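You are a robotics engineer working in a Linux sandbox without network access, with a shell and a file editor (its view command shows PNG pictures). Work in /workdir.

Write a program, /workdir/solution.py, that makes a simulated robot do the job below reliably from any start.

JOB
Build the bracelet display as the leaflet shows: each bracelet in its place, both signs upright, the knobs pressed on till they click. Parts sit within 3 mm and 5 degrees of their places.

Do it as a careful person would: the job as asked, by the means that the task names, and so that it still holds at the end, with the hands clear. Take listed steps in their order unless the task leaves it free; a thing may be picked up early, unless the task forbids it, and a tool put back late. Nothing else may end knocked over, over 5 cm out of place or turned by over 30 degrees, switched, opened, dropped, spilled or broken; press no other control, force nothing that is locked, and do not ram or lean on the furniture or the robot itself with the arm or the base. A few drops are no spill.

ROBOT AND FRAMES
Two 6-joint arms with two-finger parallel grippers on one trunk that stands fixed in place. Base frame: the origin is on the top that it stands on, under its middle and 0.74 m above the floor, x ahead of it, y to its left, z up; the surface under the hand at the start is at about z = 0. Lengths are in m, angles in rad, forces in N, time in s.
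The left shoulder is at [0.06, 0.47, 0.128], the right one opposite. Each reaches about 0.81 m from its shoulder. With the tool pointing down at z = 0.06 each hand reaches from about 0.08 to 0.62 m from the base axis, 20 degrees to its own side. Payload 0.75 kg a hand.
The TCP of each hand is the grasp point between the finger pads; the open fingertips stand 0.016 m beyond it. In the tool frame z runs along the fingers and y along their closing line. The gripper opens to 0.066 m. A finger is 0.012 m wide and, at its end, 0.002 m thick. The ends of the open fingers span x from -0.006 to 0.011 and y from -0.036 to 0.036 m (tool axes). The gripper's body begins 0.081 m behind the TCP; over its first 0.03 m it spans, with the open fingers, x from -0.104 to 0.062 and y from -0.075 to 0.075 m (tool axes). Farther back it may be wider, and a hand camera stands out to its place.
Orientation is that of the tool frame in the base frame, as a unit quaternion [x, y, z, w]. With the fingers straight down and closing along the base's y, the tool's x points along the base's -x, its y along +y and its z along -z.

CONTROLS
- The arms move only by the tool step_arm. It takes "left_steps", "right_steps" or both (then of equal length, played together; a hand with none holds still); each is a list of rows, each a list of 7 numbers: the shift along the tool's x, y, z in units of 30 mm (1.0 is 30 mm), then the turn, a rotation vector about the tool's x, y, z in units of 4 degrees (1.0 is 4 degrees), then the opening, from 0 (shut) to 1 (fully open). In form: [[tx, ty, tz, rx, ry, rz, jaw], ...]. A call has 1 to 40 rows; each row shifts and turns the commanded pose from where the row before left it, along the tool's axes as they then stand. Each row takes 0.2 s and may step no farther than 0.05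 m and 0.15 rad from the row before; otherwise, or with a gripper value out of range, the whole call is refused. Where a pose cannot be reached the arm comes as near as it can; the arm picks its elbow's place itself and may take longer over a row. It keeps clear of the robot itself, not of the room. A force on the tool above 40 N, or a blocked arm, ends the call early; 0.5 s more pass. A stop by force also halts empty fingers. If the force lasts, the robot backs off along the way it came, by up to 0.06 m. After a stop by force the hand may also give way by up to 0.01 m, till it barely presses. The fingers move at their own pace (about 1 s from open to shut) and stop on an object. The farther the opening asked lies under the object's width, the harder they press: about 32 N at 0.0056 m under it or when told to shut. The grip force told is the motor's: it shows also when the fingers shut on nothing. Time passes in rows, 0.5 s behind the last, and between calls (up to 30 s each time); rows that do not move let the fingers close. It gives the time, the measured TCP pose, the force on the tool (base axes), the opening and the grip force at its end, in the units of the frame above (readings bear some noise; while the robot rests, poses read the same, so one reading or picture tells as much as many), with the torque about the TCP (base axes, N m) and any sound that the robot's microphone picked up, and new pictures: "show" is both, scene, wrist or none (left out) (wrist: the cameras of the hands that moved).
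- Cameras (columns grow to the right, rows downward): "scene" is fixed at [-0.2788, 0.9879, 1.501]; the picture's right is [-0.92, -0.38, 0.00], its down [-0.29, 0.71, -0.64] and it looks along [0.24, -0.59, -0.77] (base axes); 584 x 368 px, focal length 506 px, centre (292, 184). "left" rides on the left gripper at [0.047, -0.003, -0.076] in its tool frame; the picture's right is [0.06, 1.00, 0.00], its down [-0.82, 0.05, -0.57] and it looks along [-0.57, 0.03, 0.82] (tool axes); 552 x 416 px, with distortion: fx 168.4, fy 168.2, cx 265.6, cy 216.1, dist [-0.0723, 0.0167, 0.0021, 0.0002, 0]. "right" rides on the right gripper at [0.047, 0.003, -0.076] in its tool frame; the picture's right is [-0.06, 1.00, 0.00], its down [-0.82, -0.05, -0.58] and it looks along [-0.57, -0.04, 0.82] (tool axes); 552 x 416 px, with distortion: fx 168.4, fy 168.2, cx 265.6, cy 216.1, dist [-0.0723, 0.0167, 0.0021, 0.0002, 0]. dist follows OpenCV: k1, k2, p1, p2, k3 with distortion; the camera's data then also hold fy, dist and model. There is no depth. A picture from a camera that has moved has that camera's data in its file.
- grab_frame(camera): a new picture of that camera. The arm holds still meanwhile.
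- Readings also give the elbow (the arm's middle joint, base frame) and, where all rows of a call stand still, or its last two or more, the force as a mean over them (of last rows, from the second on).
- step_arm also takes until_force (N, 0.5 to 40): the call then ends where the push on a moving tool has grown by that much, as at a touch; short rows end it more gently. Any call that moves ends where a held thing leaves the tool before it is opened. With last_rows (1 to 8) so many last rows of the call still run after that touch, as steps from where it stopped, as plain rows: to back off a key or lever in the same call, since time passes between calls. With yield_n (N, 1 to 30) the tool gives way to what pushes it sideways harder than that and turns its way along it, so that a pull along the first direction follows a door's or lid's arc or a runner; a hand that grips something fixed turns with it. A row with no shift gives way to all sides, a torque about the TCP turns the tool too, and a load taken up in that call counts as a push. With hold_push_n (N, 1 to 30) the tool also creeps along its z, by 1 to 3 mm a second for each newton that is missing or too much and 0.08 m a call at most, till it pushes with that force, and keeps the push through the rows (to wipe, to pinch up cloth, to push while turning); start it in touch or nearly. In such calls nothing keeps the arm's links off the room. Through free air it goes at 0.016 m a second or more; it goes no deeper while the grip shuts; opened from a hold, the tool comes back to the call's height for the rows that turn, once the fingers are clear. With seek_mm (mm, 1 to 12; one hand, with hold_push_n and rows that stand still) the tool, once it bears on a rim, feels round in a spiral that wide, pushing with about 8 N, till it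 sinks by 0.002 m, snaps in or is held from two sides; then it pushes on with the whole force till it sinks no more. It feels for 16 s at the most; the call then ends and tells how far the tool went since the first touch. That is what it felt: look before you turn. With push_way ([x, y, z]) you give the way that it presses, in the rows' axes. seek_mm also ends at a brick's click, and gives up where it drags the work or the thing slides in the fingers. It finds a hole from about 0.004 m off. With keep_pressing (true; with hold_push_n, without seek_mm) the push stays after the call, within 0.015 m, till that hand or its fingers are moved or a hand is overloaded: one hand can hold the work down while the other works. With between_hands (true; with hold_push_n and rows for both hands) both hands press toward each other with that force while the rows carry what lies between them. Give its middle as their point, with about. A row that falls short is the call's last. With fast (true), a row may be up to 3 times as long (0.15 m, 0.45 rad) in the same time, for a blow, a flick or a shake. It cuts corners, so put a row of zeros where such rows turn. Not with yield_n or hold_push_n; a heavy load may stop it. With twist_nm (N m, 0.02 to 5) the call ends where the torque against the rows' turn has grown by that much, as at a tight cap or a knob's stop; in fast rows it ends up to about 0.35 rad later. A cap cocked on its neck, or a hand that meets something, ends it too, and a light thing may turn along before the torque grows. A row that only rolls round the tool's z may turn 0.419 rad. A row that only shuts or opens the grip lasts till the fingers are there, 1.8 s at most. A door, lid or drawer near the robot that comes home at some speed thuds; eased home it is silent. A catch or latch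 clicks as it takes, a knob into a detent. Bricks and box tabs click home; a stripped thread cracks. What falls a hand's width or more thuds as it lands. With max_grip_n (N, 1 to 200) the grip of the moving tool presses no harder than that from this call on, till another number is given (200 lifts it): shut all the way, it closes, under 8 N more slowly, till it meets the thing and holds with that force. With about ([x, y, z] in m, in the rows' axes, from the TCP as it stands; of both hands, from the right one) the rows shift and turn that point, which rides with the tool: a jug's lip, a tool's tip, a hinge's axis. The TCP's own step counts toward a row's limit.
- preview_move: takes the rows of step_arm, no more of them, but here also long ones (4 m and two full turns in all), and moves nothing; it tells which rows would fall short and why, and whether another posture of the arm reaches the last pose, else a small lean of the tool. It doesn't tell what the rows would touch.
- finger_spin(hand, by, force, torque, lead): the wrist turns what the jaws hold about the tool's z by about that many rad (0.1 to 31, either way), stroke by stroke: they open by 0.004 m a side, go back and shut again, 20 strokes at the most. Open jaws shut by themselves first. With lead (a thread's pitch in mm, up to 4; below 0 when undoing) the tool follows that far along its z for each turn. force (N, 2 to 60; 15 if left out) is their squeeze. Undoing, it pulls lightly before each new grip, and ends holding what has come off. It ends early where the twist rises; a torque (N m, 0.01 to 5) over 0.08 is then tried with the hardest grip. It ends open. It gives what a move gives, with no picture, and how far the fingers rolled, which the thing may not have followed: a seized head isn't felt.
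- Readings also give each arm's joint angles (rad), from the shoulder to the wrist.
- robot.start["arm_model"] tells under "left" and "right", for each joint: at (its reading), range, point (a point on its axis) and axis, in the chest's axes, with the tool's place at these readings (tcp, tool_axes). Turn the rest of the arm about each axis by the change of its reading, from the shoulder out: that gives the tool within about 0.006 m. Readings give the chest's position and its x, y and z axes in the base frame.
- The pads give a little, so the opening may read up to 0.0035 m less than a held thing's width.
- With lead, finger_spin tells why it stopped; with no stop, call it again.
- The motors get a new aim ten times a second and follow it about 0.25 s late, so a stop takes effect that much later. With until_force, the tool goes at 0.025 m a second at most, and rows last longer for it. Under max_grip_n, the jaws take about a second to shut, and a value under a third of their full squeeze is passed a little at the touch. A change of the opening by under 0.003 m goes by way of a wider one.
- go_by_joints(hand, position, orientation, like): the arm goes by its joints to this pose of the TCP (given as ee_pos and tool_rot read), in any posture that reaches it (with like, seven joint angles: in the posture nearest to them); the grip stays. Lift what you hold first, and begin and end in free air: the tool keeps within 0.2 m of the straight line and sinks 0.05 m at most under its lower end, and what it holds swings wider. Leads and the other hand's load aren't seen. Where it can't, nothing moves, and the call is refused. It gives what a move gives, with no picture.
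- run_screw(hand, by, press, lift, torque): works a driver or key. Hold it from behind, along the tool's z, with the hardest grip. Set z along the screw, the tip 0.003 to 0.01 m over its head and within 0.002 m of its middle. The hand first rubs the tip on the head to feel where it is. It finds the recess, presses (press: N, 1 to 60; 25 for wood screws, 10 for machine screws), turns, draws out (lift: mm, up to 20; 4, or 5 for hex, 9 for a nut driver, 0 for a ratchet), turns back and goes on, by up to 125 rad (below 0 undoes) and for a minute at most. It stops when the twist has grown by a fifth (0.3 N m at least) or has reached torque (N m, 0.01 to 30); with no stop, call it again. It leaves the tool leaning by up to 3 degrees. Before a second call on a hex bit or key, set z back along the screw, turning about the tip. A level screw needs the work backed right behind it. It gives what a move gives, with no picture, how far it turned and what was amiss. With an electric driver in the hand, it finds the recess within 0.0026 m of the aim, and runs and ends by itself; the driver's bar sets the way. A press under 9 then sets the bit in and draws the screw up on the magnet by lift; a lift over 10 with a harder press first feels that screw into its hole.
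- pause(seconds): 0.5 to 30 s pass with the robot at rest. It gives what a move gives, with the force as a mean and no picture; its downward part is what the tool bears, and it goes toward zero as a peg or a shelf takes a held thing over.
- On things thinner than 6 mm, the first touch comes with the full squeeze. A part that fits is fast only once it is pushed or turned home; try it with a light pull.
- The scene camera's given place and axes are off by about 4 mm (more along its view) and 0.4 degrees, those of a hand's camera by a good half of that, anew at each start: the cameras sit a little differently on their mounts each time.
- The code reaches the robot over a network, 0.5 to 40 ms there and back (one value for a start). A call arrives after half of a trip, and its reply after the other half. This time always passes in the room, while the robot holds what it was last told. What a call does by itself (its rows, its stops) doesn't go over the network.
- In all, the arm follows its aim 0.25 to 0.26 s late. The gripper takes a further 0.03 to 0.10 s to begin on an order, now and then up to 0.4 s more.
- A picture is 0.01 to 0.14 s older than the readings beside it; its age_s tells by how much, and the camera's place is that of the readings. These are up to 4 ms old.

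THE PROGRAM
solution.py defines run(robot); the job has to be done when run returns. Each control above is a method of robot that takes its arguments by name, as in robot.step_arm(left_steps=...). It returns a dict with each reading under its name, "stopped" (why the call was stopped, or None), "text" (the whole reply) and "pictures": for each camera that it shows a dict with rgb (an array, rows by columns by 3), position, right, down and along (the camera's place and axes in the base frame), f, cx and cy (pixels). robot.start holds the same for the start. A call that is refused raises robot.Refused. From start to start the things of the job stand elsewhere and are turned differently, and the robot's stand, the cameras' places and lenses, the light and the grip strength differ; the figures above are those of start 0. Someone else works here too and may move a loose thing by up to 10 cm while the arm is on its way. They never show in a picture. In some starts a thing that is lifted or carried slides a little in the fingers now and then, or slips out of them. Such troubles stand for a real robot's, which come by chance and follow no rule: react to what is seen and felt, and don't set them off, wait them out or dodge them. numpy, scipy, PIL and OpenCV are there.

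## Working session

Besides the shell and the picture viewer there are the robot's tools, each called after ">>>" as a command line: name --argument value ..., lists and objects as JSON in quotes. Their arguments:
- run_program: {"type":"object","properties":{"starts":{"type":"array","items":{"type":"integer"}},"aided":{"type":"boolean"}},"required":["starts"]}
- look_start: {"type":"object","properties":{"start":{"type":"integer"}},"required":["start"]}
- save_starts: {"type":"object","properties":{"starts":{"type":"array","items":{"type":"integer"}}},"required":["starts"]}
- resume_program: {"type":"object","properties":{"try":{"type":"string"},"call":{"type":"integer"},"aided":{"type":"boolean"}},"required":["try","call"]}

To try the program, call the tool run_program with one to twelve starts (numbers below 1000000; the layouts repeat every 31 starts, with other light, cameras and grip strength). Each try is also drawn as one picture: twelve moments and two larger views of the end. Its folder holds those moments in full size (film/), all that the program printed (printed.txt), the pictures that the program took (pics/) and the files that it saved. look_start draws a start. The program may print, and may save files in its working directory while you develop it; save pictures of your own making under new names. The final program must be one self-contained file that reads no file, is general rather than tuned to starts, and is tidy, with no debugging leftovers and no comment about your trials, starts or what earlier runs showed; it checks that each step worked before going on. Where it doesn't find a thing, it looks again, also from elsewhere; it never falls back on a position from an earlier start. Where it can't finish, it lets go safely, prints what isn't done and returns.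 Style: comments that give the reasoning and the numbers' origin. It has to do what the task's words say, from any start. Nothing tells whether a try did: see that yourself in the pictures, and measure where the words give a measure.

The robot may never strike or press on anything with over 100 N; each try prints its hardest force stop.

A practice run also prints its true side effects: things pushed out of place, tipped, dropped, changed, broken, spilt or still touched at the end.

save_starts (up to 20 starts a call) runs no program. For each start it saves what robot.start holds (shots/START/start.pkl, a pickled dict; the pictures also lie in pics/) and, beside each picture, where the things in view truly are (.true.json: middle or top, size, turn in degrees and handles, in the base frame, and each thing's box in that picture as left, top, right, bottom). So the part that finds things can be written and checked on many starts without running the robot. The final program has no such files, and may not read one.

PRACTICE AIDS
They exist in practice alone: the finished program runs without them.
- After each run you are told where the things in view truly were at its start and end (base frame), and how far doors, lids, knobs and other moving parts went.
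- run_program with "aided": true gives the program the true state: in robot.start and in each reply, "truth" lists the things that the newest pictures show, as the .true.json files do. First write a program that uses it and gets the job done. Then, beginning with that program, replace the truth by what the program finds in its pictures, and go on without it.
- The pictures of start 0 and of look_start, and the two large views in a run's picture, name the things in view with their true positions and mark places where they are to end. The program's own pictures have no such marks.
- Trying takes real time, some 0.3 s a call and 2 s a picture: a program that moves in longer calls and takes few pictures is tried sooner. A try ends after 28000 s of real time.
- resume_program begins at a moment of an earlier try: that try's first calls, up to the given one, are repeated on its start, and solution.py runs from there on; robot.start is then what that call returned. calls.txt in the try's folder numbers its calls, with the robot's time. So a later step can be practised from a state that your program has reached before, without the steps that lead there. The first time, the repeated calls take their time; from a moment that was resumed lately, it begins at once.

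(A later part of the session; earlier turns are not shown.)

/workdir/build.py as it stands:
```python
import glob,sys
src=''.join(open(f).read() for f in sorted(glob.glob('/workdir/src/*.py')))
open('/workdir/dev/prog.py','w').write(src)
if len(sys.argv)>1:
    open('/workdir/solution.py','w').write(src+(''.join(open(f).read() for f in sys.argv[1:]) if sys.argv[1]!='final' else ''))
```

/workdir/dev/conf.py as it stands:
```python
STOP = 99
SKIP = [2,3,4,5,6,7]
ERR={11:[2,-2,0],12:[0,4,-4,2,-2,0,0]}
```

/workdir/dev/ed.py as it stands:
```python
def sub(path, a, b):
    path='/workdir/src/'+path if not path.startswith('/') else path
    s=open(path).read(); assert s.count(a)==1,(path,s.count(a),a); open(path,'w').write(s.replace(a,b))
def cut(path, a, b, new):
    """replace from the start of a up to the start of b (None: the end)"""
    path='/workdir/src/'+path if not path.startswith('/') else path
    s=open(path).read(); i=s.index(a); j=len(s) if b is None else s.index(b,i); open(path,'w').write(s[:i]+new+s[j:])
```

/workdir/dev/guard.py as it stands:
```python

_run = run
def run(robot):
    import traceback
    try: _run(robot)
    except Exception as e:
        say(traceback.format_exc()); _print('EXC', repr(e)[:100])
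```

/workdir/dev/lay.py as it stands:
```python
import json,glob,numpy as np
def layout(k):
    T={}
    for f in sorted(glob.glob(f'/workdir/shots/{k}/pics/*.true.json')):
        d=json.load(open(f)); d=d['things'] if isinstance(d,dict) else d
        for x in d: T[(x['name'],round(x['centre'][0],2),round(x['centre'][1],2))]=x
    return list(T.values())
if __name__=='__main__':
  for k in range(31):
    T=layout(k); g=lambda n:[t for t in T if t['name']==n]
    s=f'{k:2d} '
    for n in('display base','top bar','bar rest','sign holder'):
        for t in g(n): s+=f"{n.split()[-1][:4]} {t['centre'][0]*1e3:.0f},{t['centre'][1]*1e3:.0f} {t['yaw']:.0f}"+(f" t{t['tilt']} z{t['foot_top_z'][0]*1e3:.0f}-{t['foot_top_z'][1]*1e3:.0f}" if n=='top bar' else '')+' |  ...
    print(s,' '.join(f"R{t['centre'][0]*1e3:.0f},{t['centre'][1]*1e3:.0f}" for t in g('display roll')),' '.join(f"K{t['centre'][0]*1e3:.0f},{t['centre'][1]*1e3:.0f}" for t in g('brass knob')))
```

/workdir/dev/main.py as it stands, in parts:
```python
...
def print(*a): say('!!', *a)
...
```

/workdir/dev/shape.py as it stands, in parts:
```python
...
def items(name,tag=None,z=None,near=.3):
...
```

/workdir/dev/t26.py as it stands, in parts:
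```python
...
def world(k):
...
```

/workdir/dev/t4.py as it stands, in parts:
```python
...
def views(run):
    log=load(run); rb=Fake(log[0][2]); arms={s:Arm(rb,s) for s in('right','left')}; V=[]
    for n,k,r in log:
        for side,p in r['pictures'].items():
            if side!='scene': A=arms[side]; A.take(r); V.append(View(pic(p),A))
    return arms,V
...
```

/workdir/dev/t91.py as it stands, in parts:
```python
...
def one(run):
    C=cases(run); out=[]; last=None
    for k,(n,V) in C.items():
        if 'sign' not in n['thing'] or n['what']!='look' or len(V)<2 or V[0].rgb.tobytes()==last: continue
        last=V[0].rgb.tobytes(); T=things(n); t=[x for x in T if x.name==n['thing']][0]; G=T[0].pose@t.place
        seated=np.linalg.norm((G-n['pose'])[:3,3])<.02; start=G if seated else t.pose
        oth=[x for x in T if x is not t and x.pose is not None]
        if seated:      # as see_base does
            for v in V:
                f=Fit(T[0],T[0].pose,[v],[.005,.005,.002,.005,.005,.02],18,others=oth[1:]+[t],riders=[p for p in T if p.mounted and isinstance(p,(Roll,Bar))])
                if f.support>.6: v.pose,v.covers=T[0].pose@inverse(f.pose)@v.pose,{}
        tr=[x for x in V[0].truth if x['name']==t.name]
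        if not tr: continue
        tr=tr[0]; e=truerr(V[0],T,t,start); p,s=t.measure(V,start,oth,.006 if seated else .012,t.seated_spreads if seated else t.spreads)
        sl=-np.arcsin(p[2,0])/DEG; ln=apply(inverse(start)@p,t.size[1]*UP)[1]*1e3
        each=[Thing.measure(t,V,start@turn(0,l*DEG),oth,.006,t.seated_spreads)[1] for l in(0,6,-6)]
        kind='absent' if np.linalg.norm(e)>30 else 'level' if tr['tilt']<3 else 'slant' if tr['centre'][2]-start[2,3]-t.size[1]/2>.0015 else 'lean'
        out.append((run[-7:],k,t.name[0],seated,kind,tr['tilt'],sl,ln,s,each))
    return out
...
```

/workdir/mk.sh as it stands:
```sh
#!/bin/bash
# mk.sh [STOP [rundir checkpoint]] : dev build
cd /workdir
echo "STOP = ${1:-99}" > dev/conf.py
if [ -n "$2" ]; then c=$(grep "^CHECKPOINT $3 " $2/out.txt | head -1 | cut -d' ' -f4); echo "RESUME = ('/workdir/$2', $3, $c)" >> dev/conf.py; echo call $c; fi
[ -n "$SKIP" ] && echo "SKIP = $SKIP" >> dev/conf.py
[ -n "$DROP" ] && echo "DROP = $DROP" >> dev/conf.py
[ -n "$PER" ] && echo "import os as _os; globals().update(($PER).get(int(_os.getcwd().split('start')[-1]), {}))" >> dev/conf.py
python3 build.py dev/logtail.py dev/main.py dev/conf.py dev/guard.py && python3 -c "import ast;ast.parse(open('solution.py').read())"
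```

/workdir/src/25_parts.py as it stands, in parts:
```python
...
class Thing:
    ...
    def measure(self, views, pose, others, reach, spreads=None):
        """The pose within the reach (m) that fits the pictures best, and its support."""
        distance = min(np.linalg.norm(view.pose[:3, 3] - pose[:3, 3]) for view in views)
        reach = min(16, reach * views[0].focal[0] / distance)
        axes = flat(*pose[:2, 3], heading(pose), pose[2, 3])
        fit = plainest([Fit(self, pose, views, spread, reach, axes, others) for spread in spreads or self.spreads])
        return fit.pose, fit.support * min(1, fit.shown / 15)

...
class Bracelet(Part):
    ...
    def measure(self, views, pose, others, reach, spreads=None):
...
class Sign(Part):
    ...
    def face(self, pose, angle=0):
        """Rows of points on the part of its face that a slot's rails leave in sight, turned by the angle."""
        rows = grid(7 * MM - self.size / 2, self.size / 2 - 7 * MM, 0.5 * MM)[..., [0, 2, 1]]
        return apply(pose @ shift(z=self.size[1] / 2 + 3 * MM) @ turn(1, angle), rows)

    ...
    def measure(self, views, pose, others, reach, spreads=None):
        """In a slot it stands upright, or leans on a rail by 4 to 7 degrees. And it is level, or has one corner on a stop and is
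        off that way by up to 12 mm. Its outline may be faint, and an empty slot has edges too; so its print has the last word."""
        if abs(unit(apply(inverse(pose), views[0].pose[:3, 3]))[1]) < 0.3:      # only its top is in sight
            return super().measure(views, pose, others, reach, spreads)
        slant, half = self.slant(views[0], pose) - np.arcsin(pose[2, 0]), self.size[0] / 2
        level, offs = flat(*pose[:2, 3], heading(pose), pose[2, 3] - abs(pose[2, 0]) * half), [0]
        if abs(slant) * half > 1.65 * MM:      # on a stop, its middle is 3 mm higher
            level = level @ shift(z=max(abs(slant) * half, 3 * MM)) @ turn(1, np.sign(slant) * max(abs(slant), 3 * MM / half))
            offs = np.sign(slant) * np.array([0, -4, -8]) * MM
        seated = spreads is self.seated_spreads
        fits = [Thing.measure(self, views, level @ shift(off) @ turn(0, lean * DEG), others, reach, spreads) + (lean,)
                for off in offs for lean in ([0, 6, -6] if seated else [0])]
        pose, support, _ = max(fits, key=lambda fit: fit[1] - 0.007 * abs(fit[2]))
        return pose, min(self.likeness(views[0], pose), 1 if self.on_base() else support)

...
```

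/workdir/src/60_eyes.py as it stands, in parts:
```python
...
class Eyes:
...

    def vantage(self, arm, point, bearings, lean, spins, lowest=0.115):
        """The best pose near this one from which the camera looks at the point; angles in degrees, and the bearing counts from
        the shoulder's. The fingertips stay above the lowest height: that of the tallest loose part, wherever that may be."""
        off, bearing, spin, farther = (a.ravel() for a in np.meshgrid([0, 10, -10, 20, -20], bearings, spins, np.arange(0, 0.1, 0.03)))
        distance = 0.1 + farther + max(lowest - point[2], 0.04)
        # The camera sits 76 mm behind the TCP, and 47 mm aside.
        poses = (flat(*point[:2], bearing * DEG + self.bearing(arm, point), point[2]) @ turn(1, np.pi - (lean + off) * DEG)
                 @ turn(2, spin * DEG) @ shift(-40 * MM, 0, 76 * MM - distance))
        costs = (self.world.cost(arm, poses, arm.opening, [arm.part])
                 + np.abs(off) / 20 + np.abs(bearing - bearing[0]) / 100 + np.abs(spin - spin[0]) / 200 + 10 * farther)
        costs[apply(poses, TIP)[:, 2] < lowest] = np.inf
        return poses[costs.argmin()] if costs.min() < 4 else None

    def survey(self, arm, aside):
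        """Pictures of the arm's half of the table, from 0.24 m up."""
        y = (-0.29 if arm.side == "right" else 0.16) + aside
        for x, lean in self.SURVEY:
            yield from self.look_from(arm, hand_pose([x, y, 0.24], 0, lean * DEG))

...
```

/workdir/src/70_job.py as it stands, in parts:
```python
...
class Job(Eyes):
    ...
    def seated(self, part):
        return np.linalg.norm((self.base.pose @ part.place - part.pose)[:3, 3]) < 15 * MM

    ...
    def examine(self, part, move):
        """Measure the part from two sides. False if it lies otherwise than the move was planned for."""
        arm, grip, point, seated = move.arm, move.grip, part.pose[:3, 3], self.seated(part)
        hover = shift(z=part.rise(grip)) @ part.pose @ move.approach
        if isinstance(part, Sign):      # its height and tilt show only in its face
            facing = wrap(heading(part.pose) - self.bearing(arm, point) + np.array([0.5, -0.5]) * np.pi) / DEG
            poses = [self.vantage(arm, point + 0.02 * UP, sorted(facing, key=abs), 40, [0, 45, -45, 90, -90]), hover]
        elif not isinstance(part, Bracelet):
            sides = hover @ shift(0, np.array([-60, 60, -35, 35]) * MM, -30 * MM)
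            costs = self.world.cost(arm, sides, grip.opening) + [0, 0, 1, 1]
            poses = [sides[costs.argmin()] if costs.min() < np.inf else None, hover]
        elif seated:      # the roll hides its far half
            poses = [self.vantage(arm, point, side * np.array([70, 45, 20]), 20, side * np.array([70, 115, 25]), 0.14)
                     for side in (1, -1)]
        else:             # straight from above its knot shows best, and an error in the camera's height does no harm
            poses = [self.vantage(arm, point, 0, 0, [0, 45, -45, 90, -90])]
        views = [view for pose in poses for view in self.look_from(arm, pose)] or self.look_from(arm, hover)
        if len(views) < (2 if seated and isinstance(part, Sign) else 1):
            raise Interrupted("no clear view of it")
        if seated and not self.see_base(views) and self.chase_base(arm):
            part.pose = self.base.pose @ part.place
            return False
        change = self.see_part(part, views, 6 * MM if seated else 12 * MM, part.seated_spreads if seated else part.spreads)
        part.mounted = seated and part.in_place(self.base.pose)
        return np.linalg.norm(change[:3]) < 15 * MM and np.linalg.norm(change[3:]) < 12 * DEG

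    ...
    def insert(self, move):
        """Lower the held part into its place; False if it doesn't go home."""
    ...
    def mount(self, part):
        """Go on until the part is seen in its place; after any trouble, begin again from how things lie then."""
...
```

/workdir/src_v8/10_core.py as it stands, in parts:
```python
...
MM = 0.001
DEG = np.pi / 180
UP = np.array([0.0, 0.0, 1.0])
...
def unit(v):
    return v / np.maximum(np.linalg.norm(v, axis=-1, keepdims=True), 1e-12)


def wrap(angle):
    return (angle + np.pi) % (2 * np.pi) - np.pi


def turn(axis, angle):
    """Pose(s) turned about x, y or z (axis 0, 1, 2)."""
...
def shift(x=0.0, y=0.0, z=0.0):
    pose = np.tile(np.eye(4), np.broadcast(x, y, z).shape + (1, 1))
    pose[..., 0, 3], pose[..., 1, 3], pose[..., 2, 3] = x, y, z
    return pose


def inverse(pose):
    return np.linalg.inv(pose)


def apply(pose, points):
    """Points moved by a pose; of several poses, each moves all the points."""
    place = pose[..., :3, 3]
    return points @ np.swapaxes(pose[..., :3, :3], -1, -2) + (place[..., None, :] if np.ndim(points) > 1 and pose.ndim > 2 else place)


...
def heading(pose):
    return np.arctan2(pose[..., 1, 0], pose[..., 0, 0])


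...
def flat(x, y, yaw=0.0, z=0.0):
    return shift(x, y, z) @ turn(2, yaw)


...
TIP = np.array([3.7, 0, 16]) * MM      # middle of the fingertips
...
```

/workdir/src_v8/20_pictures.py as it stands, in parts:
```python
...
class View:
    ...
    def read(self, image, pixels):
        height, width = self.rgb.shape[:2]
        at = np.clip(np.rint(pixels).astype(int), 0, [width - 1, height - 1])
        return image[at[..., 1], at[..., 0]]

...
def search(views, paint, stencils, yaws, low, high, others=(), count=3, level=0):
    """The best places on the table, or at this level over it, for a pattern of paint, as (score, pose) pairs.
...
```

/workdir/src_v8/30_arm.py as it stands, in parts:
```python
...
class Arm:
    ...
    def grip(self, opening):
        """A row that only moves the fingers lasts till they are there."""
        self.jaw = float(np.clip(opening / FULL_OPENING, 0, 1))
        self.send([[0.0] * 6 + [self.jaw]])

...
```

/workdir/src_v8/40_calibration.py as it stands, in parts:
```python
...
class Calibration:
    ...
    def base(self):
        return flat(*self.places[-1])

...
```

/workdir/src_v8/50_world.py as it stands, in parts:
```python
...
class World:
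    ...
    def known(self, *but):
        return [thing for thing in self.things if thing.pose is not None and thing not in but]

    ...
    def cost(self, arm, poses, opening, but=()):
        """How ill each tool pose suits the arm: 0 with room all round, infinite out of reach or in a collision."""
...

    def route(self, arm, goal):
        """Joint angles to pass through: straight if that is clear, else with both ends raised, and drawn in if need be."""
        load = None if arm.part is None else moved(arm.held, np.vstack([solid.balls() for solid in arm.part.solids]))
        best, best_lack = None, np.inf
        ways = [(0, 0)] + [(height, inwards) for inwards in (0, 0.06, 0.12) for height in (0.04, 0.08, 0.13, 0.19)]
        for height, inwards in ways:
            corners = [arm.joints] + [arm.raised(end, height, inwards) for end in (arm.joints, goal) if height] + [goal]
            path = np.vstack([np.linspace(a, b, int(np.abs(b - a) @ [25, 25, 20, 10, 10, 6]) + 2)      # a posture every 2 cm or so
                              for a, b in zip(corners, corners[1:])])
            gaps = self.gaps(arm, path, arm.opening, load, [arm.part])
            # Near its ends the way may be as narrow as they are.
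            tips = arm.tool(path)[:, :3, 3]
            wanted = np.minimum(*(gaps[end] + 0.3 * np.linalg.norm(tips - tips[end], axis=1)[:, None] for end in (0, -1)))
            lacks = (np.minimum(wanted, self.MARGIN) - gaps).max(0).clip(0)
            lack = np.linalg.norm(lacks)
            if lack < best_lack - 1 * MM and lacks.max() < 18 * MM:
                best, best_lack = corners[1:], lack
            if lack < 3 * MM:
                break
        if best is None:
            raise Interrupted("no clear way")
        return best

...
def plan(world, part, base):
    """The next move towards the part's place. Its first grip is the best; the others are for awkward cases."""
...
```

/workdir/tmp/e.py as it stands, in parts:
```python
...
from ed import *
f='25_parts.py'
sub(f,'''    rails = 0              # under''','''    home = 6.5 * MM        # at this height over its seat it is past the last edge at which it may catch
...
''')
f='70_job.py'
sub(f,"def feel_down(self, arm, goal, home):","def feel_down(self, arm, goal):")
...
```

```bash
cd /workdir && python3 - <<'E'
import sys; sys.path.insert(0,'dev')
from ed import *
sub('25_parts.py','''        if abs(unit(apply(inverse(pose), views[0].pose[:3, 3]))[1]) < 0.3:      # only its top is in sight
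            return super().measure(views, pose, others, reach, spreads)
''','''        if len(views) < 2:      # from above, its print doesn't show
            return super().measure(views, pose, others, reach, spreads)
''')
cut('60_eyes.py','''    def vantage(self''','''    def survey(self''','''    def vantage(self, arm, point, bearings, lean, spins, lowest=0.115, shown=None):
        """The best pose near this one from which the camera looks at the point; angles in degrees, and the bearing counts from
        the shoulder's. The fingertips stay above the lowest height: that of the tallest loose part, wherever that may be.
        shown: points that nothing may hide."""
        off, bearing, spin, farther = (a.ravel() for a in np.meshgrid([0, 10, -10, 20, -20], bearings, spins, np.arange(0, 0.1, 0.03)))
        distance = 0.1 + farther + max(lowest - point[2], 0.04)
        # The camera sits 76 mm behind the TCP, and 47 mm aside.
        poses = (flat(*point[:2], bearing * DEG + self.bearing(arm, point), point[2]) @ turn(1, np.pi - (lean + off) * DEG)
                 @ turn(2, spin * DEG) @ shift(-40 * MM, 0, 76 * MM - distance))
        costs = (self.world.cost(arm, poses, arm.opening, [arm.part])
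                 + np.abs(off) / 20 + np.abs(bearing - bearing[0]) / 100 + np.abs(spin - spin[0]) / 200 + 10 * farther)
        costs[apply(poses, TIP)[:, 2] < lowest] = np.inf
        if shown is not None:
            costs[self.world.hides(shown, apply(poses, arm.mount[:3, 3]))] = np.inf
        return poses[costs.argmin()] if costs.min() < 4 else None

''')
sub('50_world.py','''    def route(self, arm, goal):''','''    def hides(self, points, eyes):
        """For each eye, whether a thing stands between it and one of the points."""
        rays = np.linspace(points[:, None], eyes, 40)[4:]      # their first 2 cm or so lie in the thing that is looked at
        return np.any([solid.distance(thing.pose, rays) < 2 * MM for thing in self.known() for solid in thing.solids], (0, 1, 2))

    def route(self, arm, goal):''')
E
python3 build.py && cat > dev/t95.py <<'E'
from t26 import *
for k in range(31):
    e=world(k); B=e.base.pose; s='%2d yaw%4.0f'%(k,heading(B)/DEG)
    for p in e.parts[:11]: p.pose=B@p.place; p.mounted=True
    for p in e.parts[11:]:
        s+=' | '+p.name[:2]
        if p.pose is None: s+='?'; p.pose=B@p.place; continue
        for _ in range(4):
            m=plan(e.world,p,B); r=''
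            for arm in [m.arm]+[a for a in e.arms if a is not m.arm]:
                arm.opening=m.grip.opening
                point=p.pose[:3,3]
                facing = wrap(heading(p.pose) - e.bearing(arm, point) + np.array([0.5, -0.5]) * np.pi) / DEG
                F=p.face(p.pose); F=F[::len(F)-1,::F.shape[1]//2-1].reshape(-1,3)
                a=e.vantage(arm, point + 0.02 * UP, sorted(facing, key=abs), 40, [0, 45, -45, 90, -90])
                b=e.vantage(arm, point + 0.02 * UP, sorted(facing, key=abs), 40, [0, 45, -45, 90, -90],shown=F)
                r+='-' if a is None else 'H' if b is None else 'o' if np.allclose(a,b) else 'c'
            s+=' %s%s:%s'%('hold' if p.pose[2,3]<.015 else 'base' if p.pose[2,3]<.05 else 'bar',m.arm.side[0],r)
            if e.seated(p): break
            p.pose=B@m.goal
    print(s)
E
cd dev && python3 t95.py
```

```text
 0 yaw   0 | pr holdr:o- barr:oo baser:oo | he holdr:o- barr:oo
 1 yaw   0 | pr holdr:o- baser:oo | he holdr:o- barr:oo
 2 yaw   0 | pr holdr:o- baser:oo | he holdr:o- barr:oo
 3 yaw   6 | pr holdr:o- baser:oo | he holdr:o- barr:oo
 4 yaw   0 | pr holdr:o- baser:oo | he holdr:o- barr:oo
 5 yaw  -2 | pr holdr:o- baser:oo | he holdr:o- barr:oo
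 6 yaw -35 | pr holdr:o- barl:oo basel:oc | he holdr:o- barr:oo
 7 yaw -17 | pr holdr:o- baser:oo | he holdr:o- barr:oo
 8 yaw -22 | pr holdr:o- baser:oo | he holdr:o- barr:oo
 9 yaw   0 | pr holdr:o- baser:oo | he holdr:o- barr:oo
10 yaw  91 | pr holdr:o- baser:oc | he holdr:o- barr:oo
11 yaw   0 | pr holdr:o- baser:oo | he holdr:o- barr:o-
12 yaw -85 | pr holdr:o- baser:co | he holdr:o- barr:oo
13 yaw   0 | pr holdr:o- baser:oo | he holdr:o- barr:oo
14 yaw  -4 | pr holdr:o- baser:oo | he holdr:o- barr:oo
15 yaw   4 | pr holdr:o- baser:oo | he holdr:o- barr:oo
16 yaw   0 | pr holdr:o- baser:oo | he holdr:o- barr:oo
17 yaw   2 | pr holdr:o- baser:oo | he holdr:o- barr:oo
18 yaw   0 | pr holdr:o- baser:oo | he holdr:o- barr:oo
19 yaw   4 | pr holdr:o- baser:oo | he holdr:o- barr:oo
20 yaw   5 | pr holdr:o- baser:oo | he holdr:o- barr:oo
21 yaw  -1 | pr holdr:o- baser:oo | he holdr:o- barr:oo
22 yaw   1 | pr holdr:o- baser:oo | he holdr:o- barr:oo
23 yaw  -1 | pr holdr:o- baser:oo | he holdr:o- barr:oo
24 yaw   0 | pr holdr:o- baser:oo | he holdr:o- barr:oo
25 yaw  -2 | pr holdr:o- baser:oo | he holdr:o- barr:oo
26 yaw  -1 | pr holdr:o- baser:oo | he holdr:o- barr:oo
27 yaw 175 | pr holdr:o- barr:oo baser:cc | he holdr:o- barr:oo
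28 yaw  -3 | pr holdr:o- barr:o- baser:o- | he holdr:o- barr:o-
29 yaw   1 | pr holdr:o- baser:oo | he holdr:o- barr:oo
30 yaw  -9 | pr holdr:o- baser:oo | he holdr:o- barr:oo
```

```bash
cd /workdir && cat > dev/t96.py <<'E'
from t26 import *
for k in range(31):
    e=world(k); B=e.base.pose; s='%2d yaw%4.0f'%(k,heading(B)/DEG)
    for p in e.parts[:11]: p.pose=B@p.place; p.mounted=True
    for p in e.parts[11:]:
        s+=' | '+p.name[:2]
        for _ in range(4):
            m=plan(e.world,p,B); r=''
            for arm in [m.arm]:
                arm.opening=m.grip.opening
                point=p.pose[:3,3]
                facing = wrap(heading(p.pose) - e.bearing(arm, point) + np.array([0.5, -0.5]) * np.pi) / DEG
                F=p.face(p.pose); F=F[::len(F)-1,::F.shape[1]//2-1].reshape(-1,3)
                b=e.vantage(arm, point + 0.02 * UP, sorted(facing, key=abs), 40, [0, 45, -45, 90, -90],shown=F)
                eye=apply(inverse(p.pose),(b@arm.mount)[:3,3]); r+='%.2f/%.0f/$%.1f'%(unit(eye)[1],np.linalg.norm(eye)*1e3,e.world.cost(arm,b[None],arm.opening)[0])
            s+=' %s%s:%s'%('hold' if p.pose[2,3]<.015 else 'base' if p.pose[2,3]<.05 else 'bar',m.arm.side[0],r)
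            if e.seated(p): break
            p.pose=B@m.goal
    if k in(0,3,6,7,8,10,11,12,13,27,28): print(s)
E
cd dev && python3 t96.py
```

```text
 0 yaw   0 | pr holdr:-0.62/200/$0.0 barr:0.61/155/$0.0 baser:0.62/188/$0.0 | he holdr:-0.62/200/$0.0 barr:0.61/155/$0.0
 3 yaw   6 | pr holdr:-0.34/203/$0.0 baser:0.62/188/$0.0 | he holdr:-0.62/230/$0.2 barr:0.61/155/$0.0
 6 yaw -35 | pr holdr:-0.62/200/$0.0 barl:0.61/155/$0.2 basel:0.62/188/$0.0 | he holdr:-0.62/200/$0.0 barr:0.59/155/$0.3
 7 yaw -17 | pr holdr:-0.62/200/$0.0 baser:0.62/188/$0.0 | he holdr:-0.62/200/$0.0 barr:0.61/155/$0.1
 8 yaw -22 | pr holdr:-0.62/200/$0.0 baser:0.62/188/$0.0 | he holdr:-0.62/200/$0.0 barr:0.61/155/$0.0
10 yaw  91 | pr holdr:-0.62/200/$0.0 baser:0.62/188/$0.0 | he holdr:-0.62/200/$0.0 barr:0.61/155/$0.0
11 yaw   0 | pr holdr:-0.62/200/$0.0 baser:0.62/188/$0.0 | he holdr:-0.62/200/$0.0 barr:0.61/155/$0.0
12 yaw -85 | pr holdr:-0.62/200/$0.0 baser:-0.34/191/$0.0 | he holdr:-0.62/200/$0.0 barr:-0.61/155/$0.0
13 yaw   0 | pr holdr:-0.49/202/$0.3 baser:0.62/188/$0.0 | he holdr:-0.62/200/$0.0 barr:0.61/155/$0.0
27 yaw 175 | pr holdr:-0.49/232/$0.1 barr:0.61/155/$0.1 baser:0.84/213/$0.0 | he holdr:-0.62/230/$0.1 barr:-0.61/155/$0.1
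28 yaw  -3 | pr holdr:0.62/200/$0.0 barr:0.61/155/$0.0 baser:0.62/188/$0.0 | he holdr:-0.62/200/$0.0 barr:0.61/155/$0.0
```

```bash
cd /workdir && python3 - <<'E'
import sys; sys.path.insert(0,'dev')
from ed import *
sub('70_job.py','''            poses = [self.vantage(arm, point + 0.02 * UP, sorted(facing, key=abs), 40, [0, 45, -45, 90, -90]), hover]
''','''            corners = part.face(part.pose)[[0, 0, -1, -1], [0, -1, 0, -1]]
            poses = [self.vantage(arm, point + 0.02 * UP, sorted(facing, key=abs), 40, [0, 45, -45, 90, -90], shown=corners), hover]
''')
E
python3 build.py && sed -i 's/oth=\[x for x in T if x is not t and x.pose is not None\]/oth=[x for x in T if x is not t and x.pose is not None]; t.pose=start/' dev/t91.py && time python3 dev/t91.py 036 037 038 2>&1 | tail -70
```

```text
('h', np.False_, 'level') 16 support [0.67 0.69 0.72 0.77] slant [0.   1.01] lean [0.2  0.28 1.99 2.26 2.39]
     _start3 85 t0 -0.0 2.0 0.67 [0.94 0.25 0.92]
('h', np.True_, 'lean') 13 support [0.72 0.73 0.75 0.77] slant [0.   4.91] lean [1.11 2.82 5.17 5.96 6.27]
     start11 86 t6 -0.0 4.2 0.77 [0.84 0.48 0.99]
     start11 88 t6 0.0 4.5 0.77 [0.85 0.48 0.96]
     start11 102 t7 0.0 5.2 0.77 [0.61 0.51 0.92]
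     start14 120 t7 0.0 5.1 0.76 [0.53 0.47 0.82]
     start15 135 t5 0.0 3.8 0.73 [0.74 0.66 0.85]
     start15 137 t5 -0.0 4.8 0.72 [0.71 0.28 0.86]
     _start5 79 t4 -0.0 -3.1 0.76 [0.69 0.89 0.32]
     _start5 81 t4 0.0 -4.6 0.75 [0.72 0.88 0.3 ]
     start22 229 t5 -4.9 -1.1 0.75 [0.8  0.78 0.39]
     start22 276 t7 -0.0 -6.3 0.75 [0.7  0.88 0.34]
     start22 280 t7 0.0 -6.0 0.75 [0.82 0.95 0.22]
     _start6 214 t3 -0.0 -3.1 0.77 [0.91 0.96 0.49]
     _start6 218 t3 0.0 -2.8 0.75 [0.94 0.92 0.33]
('h', np.True_, 'level') 99 support [0.69 0.7  0.75 0.79] slant [0.   0.08] lean [0.   0.01 1.16 1.23 1.5 ]
('h', np.True_, 'slant') 48 support [0.7  0.71 0.74 0.79] slant [4.87 6.26] lean [0.03 0.03 1.28 1.69 3.1 ]
('p', np.False_, 'absent') 5 support [0.   0.   0.09 0.12] slant [0.01 1.72] lean [2.03 2.94 4.12 4.2  5.93]
     start11 41 t0 -0.0 -2.0 0.00 [0.51 0.52 0.36]
     start27 71 t7 1.5 4.2 0.10 [0.4  0.61 0.63]
     start27 97 t90 -0.5 4.1 0.12 [0.43 0.44 0.5 ]
     start27 112 t90 1.7 -2.9 0.00 [0.32 0.32 0.34]
     start27 113 t90 -0.0 -5.9 0.09 [0.37 0.62 0.5 ]
('p', np.False_, 'lean') 2 support [0.77 0.77 0.77 0.77] slant [0.01 0.07] lean [1.46 4.71 1.46 1.46 4.71]
     start27 70 t7 0.1 1.5 0.77 [0.6  0.33 0.75]
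     start27 81 t7 -0.0 4.7 0.77 [0.73 0.24 0.76]
('p', np.False_, 'level') 22 support [0.74 0.79 0.84 0.9 ] slant [0.   0.09] lean [0.03 0.08 1.83 1.93 2.68]
     start11 37 t0 -0.0 2.7 0.84 [0.85 0.75 0.88]
('p', np.True_, 'absent') 13 support [0.   0.   0.01 0.12] slant [0.   0.02] lean [3.47 4.81 5.99 6.27 6.34]
     start11 40 t0 -0.0 3.5 0.10 [0.26 0.21 0.31]
     start27 43 t0 -0.0 5.3 0.12 [0.3  0.27 0.69]
     start27 48 t0 -0.0 -5.4 0.01 [0.42 0.66 0.23]
     start27 53 t7 -0.0 6.3 0.01 [0.27 0.21 0.61]
     start27 57 t7 0.0 -4.8 0.00 [0.26 0.24 0.76]
     start27 62 t7 -0.0 -5.6 0.00 [0.41 0.67 0.25]
     start27 67 t7 -0.0 6.3 0.01 [0.29 0.24 0.66]
     start27 73 t7 -0.0 4.9 0.02 [0.32 0.27 0.71]
     start27 78 t7 -0.0 -5.9 0.00 [0.43 0.62 0.22]
     start27 99 t90 -0.0 -5.9 0.01 [0.41 0.69 0.22]
     start27 104 t90 -0.0 5.0 0.02 [0.25 0.23 0.73]
     start27 109 t90 -0.0 -6.0 0.00 [0.48 0.63 0.25]
     start27 115 t90 -0.0 -5.8 0.01 [0.38 0.69 0.28]
('p', np.True_, 'level') 54 support [0.76 0.77 0.85 0.88] slant [0.   0.07] lean [0.05 0.06 1.05 1.06 1.13]
('p', np.True_, 'slant') 66 support [0.77 0.77 0.85 0.88] slant [6.88 8.88] lean [0.02 0.02 1.03 1.14 2.25]
real	0m59.980s
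user	1m51.327s
sys	0m3.658s
```

```bash
cd /workdir && python3 - <<'E'
import glob,re,collections
import numpy as np
Y=collections.defaultdict(list); D=collections.defaultdict(list)
for r in sorted(glob.glob('runs/0[23]*')):
    if int(r[5:8])<26: continue
    try: t=open(r+'/out.txt').read()
    except: continue
    m=re.search(r'VERDICT (.*)',t)
    if not m: continue
    for n,d,z,y,tl in re.findall(r'(purp|teal|pink|yell|whit|grey) ([\d.]+)/(-?\d+)/(-?\d+)/(\d+)',m.group(1)):
        if float(d)<10: Y[n].append(int(y)); D[n].append(float(d))
for n in Y: print(n,len(Y[n]),sorted(collections.Counter(Y[n]).items()),np.percentile(D[n],[50,90,100]).round(1))
E
ls runs/035_start151/; ls runs/035_start151/pics | wc -l; cat runs/035_start151/printed.txt; cat dev/t86.py; head -c 600 runs/035_start151/calls.txt
```

```text
purp 28 [(-1, 3), (0, 20), (1, 4), (5, 1)] [0.9 2.2 3.4]
teal 27 [(-2, 3), (-1, 5), (0, 15), (1, 2), (2, 2)] [1.  1.8 2.7]
pink 27 [(-1, 5), (0, 18), (1, 3), (4, 1)] [1.3 1.8 3.6]
yell 27 [(-1, 7), (0, 19), (2, 1)] [1.  1.4 1.8]
whit 26 [(-4, 1), (-2, 1), (-1, 2), (0, 18), (1, 3), (14, 1)] [0.8 1.7 4.4]
grey 25 [(-1, 1), (0, 17), (1, 7)] [1.  1.7 2.3]
calls.txt
film
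film.png
pics
printed.txt
solution.py
368
display roll: stopped in row 10 (left hand): the held thing left the tool; the commanded pose is now the measured one
The display is built.
import sys,cv2,glob,numpy as np
run=sys.argv[1]; cols=int(sys.argv[2]); s=float(sys.argv[3]); ims=[]
for n in sys.argv[4:]:
    f=glob.glob('/workdir/runs/%s/pics/%03d_*.png'%(run,int(n)))[0]; im=cv2.resize(cv2.imread(f)[:330,90:470],None,fx=s,fy=s,interpolation=cv2.INTER_AREA if s<1 else cv2.INTER_CUBIC)
    cv2.putText(im,n,(3,16),0,.6,(0,0,255),2); ims.append(im)
while len(ims)%cols: ims.append(ims[0]*0)
cv2.imwrite('/workdir/tmp/a.png',np.vstack([np.hstack(ims[i:i+cols]) for i in range(0,len(ims),cols)]))
1 0.8 s go_by_joints
2 3.7 s step_arm
3 4.5 s go_by_joints
4 5.8 s step_arm
5 5.8 s grab_frame
6 8.1 s step_arm
7 8.1 s grab_frame
8 10.8 s step_arm
9 10.8 s grab_frame
10 13.5 s step_arm
11 13.5 s grab_frame
12 20.1 s step_arm
13 20.1 s grab_frame
14 24.3 s step_arm
15 24.3 s grab_frame
16 26.9 s step_arm
17 26.9 s grab_frame
18 31.2 s step_arm
19 31.2 s grab_frame
20 35.2 s step_arm
21 35.2 s grab_frame
22 40.0 s step_arm
23 40.0 s grab_frame
24 44.9 s step_arm
25 47.6 s step_arm
26 47.6 s grab_frame
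27 49.6 s step_arm
28 49.6 s grab_frame
29 52.1 s step_arm
30 52.1 s grab_frame
31 54.3 s st
```

```bash
cd /workdir && ls runs/035_start151/pics | grep png | sed -n '60,110p' | tr '\n' ' '; for r in runs/02[6-9]* runs/03[0-4]*; do grep -H VERDICT $r/out.txt 2>/dev/null | grep -oE "^runs/[0-9_a-z]*|(purp|teal|pink|yell|whit|grey) [0-9].[0-9]/-?[0-9]+/-?([3-9]|1[0-9])/[0-9]+" | tr '\n' ' ' | grep -E "purp|teal|pink|yell|whit|grey"; done
```

```text
249_left.png 251_left.png 254_left.png 257_left.png 261_left.png 268_left.png 270_left.png 278_left.png 280_left.png 285_right.png 288_right.png 300_right.png 302_right.png 304_right.png 309_right.png 316_right.png 318_right.png 321_right.png 324_right.png 327_right.png 335_right.png 337_right.png 347_right.png 349_right.png 352_right.png 354_right.png 357_right.png 370_right.png 372_right.png 381_right.png 383_right.png 386_right.png 388_right.png 393_right.png 397_right.png 399_right.png 407_right.png 409_right.png 414_left.png 422_left.png 440_left.png 442_left.png 444_left.png 451_left.png 457_left.png 459_left.png 462_left.png 472_left.png 486_left.png 488_left.png 490_left.png runs/028_start39 purp 2.2/0/5/0 pink 2.6/0/4/0 whit 4.4/0/14/0 
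runs/030_start16 whit 0.8/0/-4/0 
```

```bash
cd /workdir && python3 dev/t86.py 035_start151 5 0.8 270 278 280 285 288 300 302 304 309 316 318 321 324 327 335 337 347 349 352 354 357 370 372 381 383; grep -n -A22 "^white" runs/030_start16/out.txt | head -60
```

```text
95:white c373 l g0 y135 l24 $1.1 
96- look#65 1.00 [-0.3 -0.0 0.0][0.0 0.0 -1.4] T[-1.2 -2.1 2.3]y-3
97- last#66 1.00 [-1.6 -0.7 0.0][0.0 0.0 -8.4]
98- settle [-1.6 0.2 -0.8]
99- held#67  w61.9 [0.0 0.0 0.0][0.0 0.0 0.0]
100- held#68 0.89  [0.0 0.0 0.0][0.0 0.0 0.0]
101- held#69 0.81  [0.0 0.0 0.0][0.0 0.0 0.0] T[3.4 -2.6 -0.1]y-5t1
102- base#70 0.89 [-0.4 -1.4 -0.8]
103- held#71 0.90  [-0.6 0.0 -0.5][0.0 -1.5 -0.0] T[0.6 -3.2 -1.5]y-6
104- release [-0.1 0.1 4.7]
105- base#72 0.96/0.96 [0.4 1.2 0.3]
106- look#73 1.00 [0.4 -3.5 -0.0][0.0 0.0 0.0] T[0.7 1.1 1.4]y-5
107:white c424 r g0 y315 l12 $2.2 
108- base#74 0.95/0.98 [0.4 -0.1 -0.0]
109- look#75 1.00 [2.4 0.4 0.0][0.0 0.0 0.0] T[-0.4 0.6 0.9]y-5
110- base#76 0.98 [-0.2 0.1 -0.6]
111- held#77  w61.3 [0.0 0.0 0.0][0.0 0.0 0.0] T[0.4 0.9 1.0]y-5
112- held#78 0.99  [0.0 0.0 0.0][0.0 0.0 0.0] T[-0.2 1.1 0.5]y-5t1
113- release [-0.1 0.3 4.6]
114- base#79 0.98/0.96 [0.2 -0.1 -0.3]
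115- look#80 1.00 [0.4 2.2 0.0][0.0 0.0 0.0] T[-0.2 -0.7 0.3]y-4
116:white c458 r g0 y225 l12 $1.4 
117- base#81 0.98/1.00 [-0.1 -0.0 0.1]
118- look#82 1.00 [-0.3 -0.1 0.0][0.0 0.0 0.0] T[-0.1 -0.5 0.6]y-4
119- base#83 0.98 [0.2 -0.0 -0.5]
120- held#84  w61.5 [0.0 0.0 0.0][0.0 0.0 0.0] T[-0.3 -0.8 0.2]y-4
121- held#85 0.98  [0.0 0.0 0.0][0.0 0.0 0.0] T[0.0 -0.6 -0.3]y-4
122- release [-0.2 0.3 3.9]
123- base#86 0.98/1.00 [-0.1 -0.2 -0.1]
124- look#87 1.00 [1.5 -0.0 -0.0][0.0 0.0 0.0] T[-0.6 -0.3 0.2]y-4
125-CHECKPOINT 7 call 493 t 621.7 cpu 69
126-grey c493 r g0 y165 l0 $0.4 
127- look#88 1.00 [0.0 0.4 0.0][0.0 0.0 -0.2] T[0.7 -0.6 2.0]y0
128- last#89 1.00 [-0.4 0.2 0.0][0.0 0.0 0.1]
129- held#90  w60.8 [0.0 0.0 0.0][0.0 0.0 0.0]
130- held#91 0.82  [0.0 0.0 0.0][0.0 0.0 0.0]
131- held#92 0.87  [0.0 0.0 0.0][0.0 0.0 0.0] T[1.5 -0.7 1.9]y-0t1
132- base#93 0.97 [-1.0 0.4 0.1]
133- held#94 0.82  [0.0 0.0 -0.5][0.0 0.0 0.0] T[0.4 0.6 2.1]y-0t1
134- release [0.2 0.1 3.6]
135- base#95 0.98/0.98 [0.1 -0.1 -0.1]
136- look#96 1.00 [0.5 -1.1 -0.0][0.0 0.0 0.0] T[0.5 1.1 -0.5]y-0
137-CHECKPOINT 8 call 531 t 666.2 cpu 73
138-top c531 r g0 y180 l0 $0.3 
```

View /workdir/tmp/a.png

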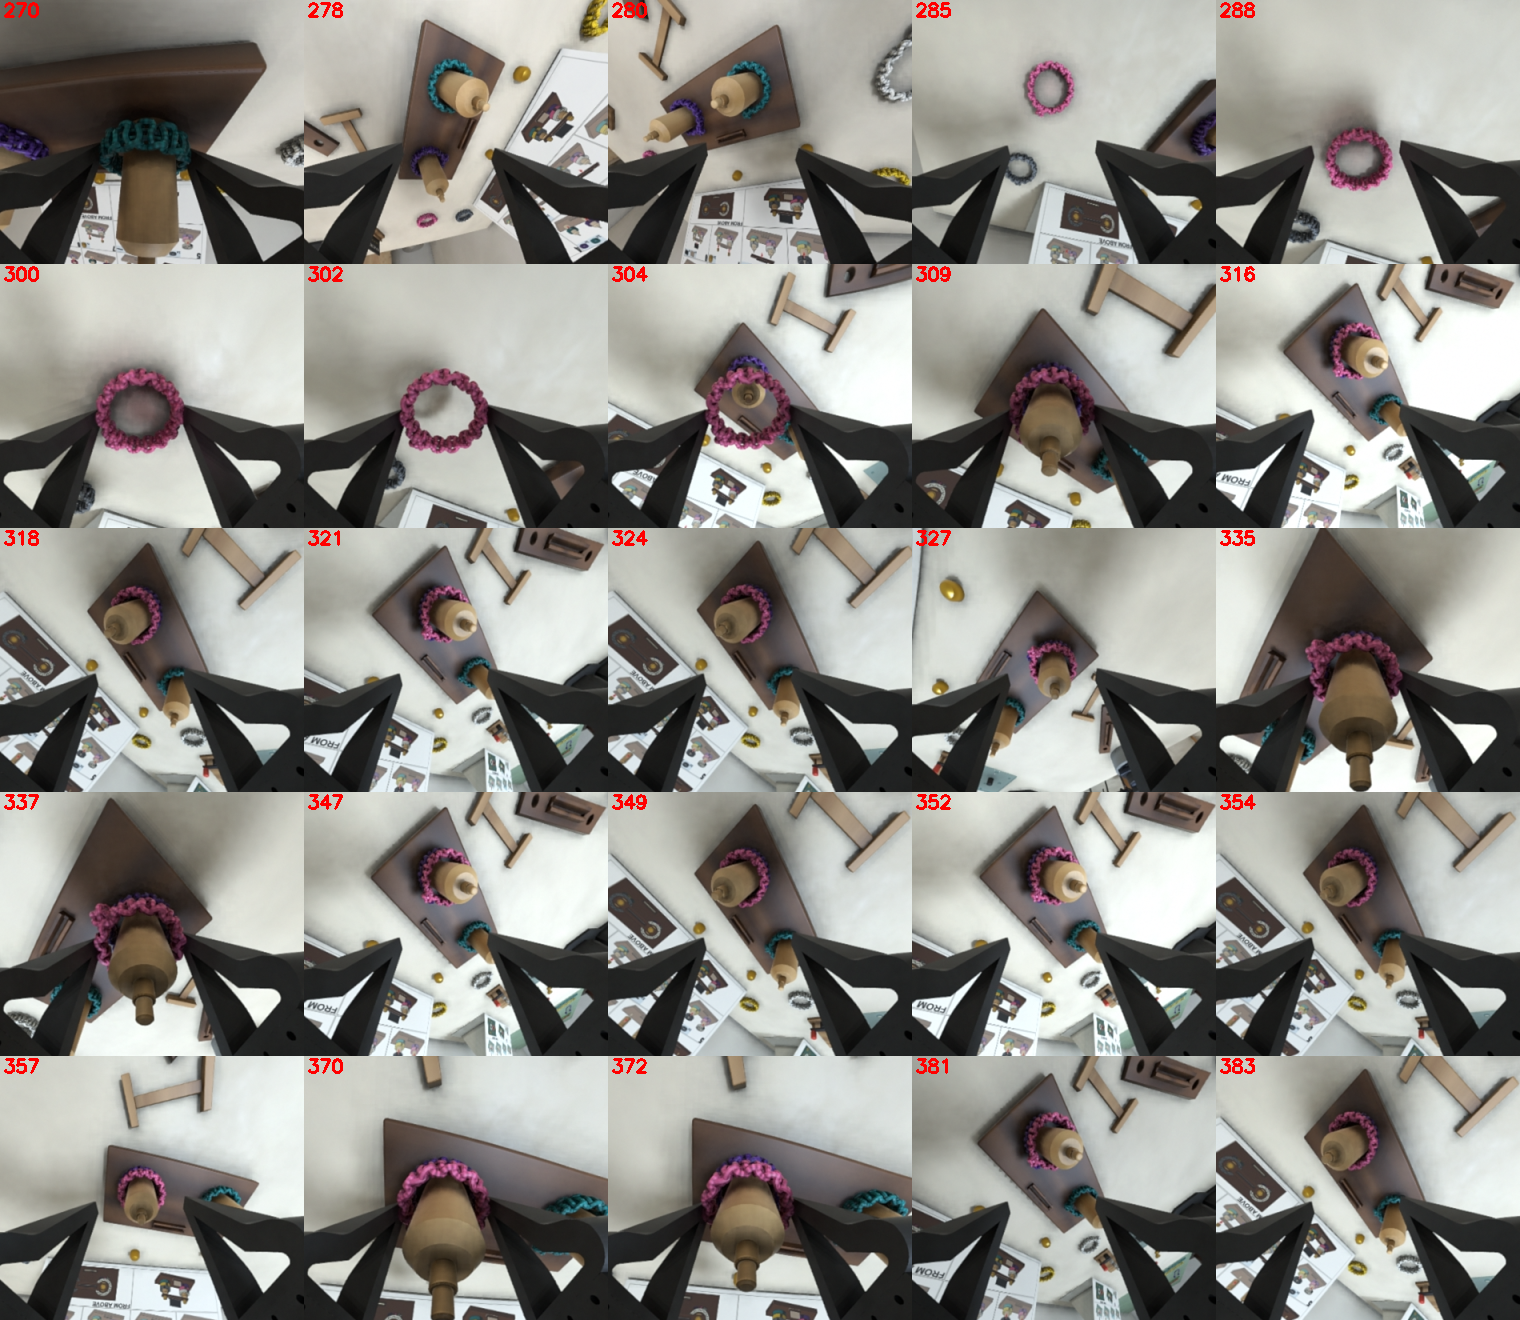

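```bash
cd /workdir && ./mk.sh 99 && cat dev/conf.py
```

```text
STOP = 99
```

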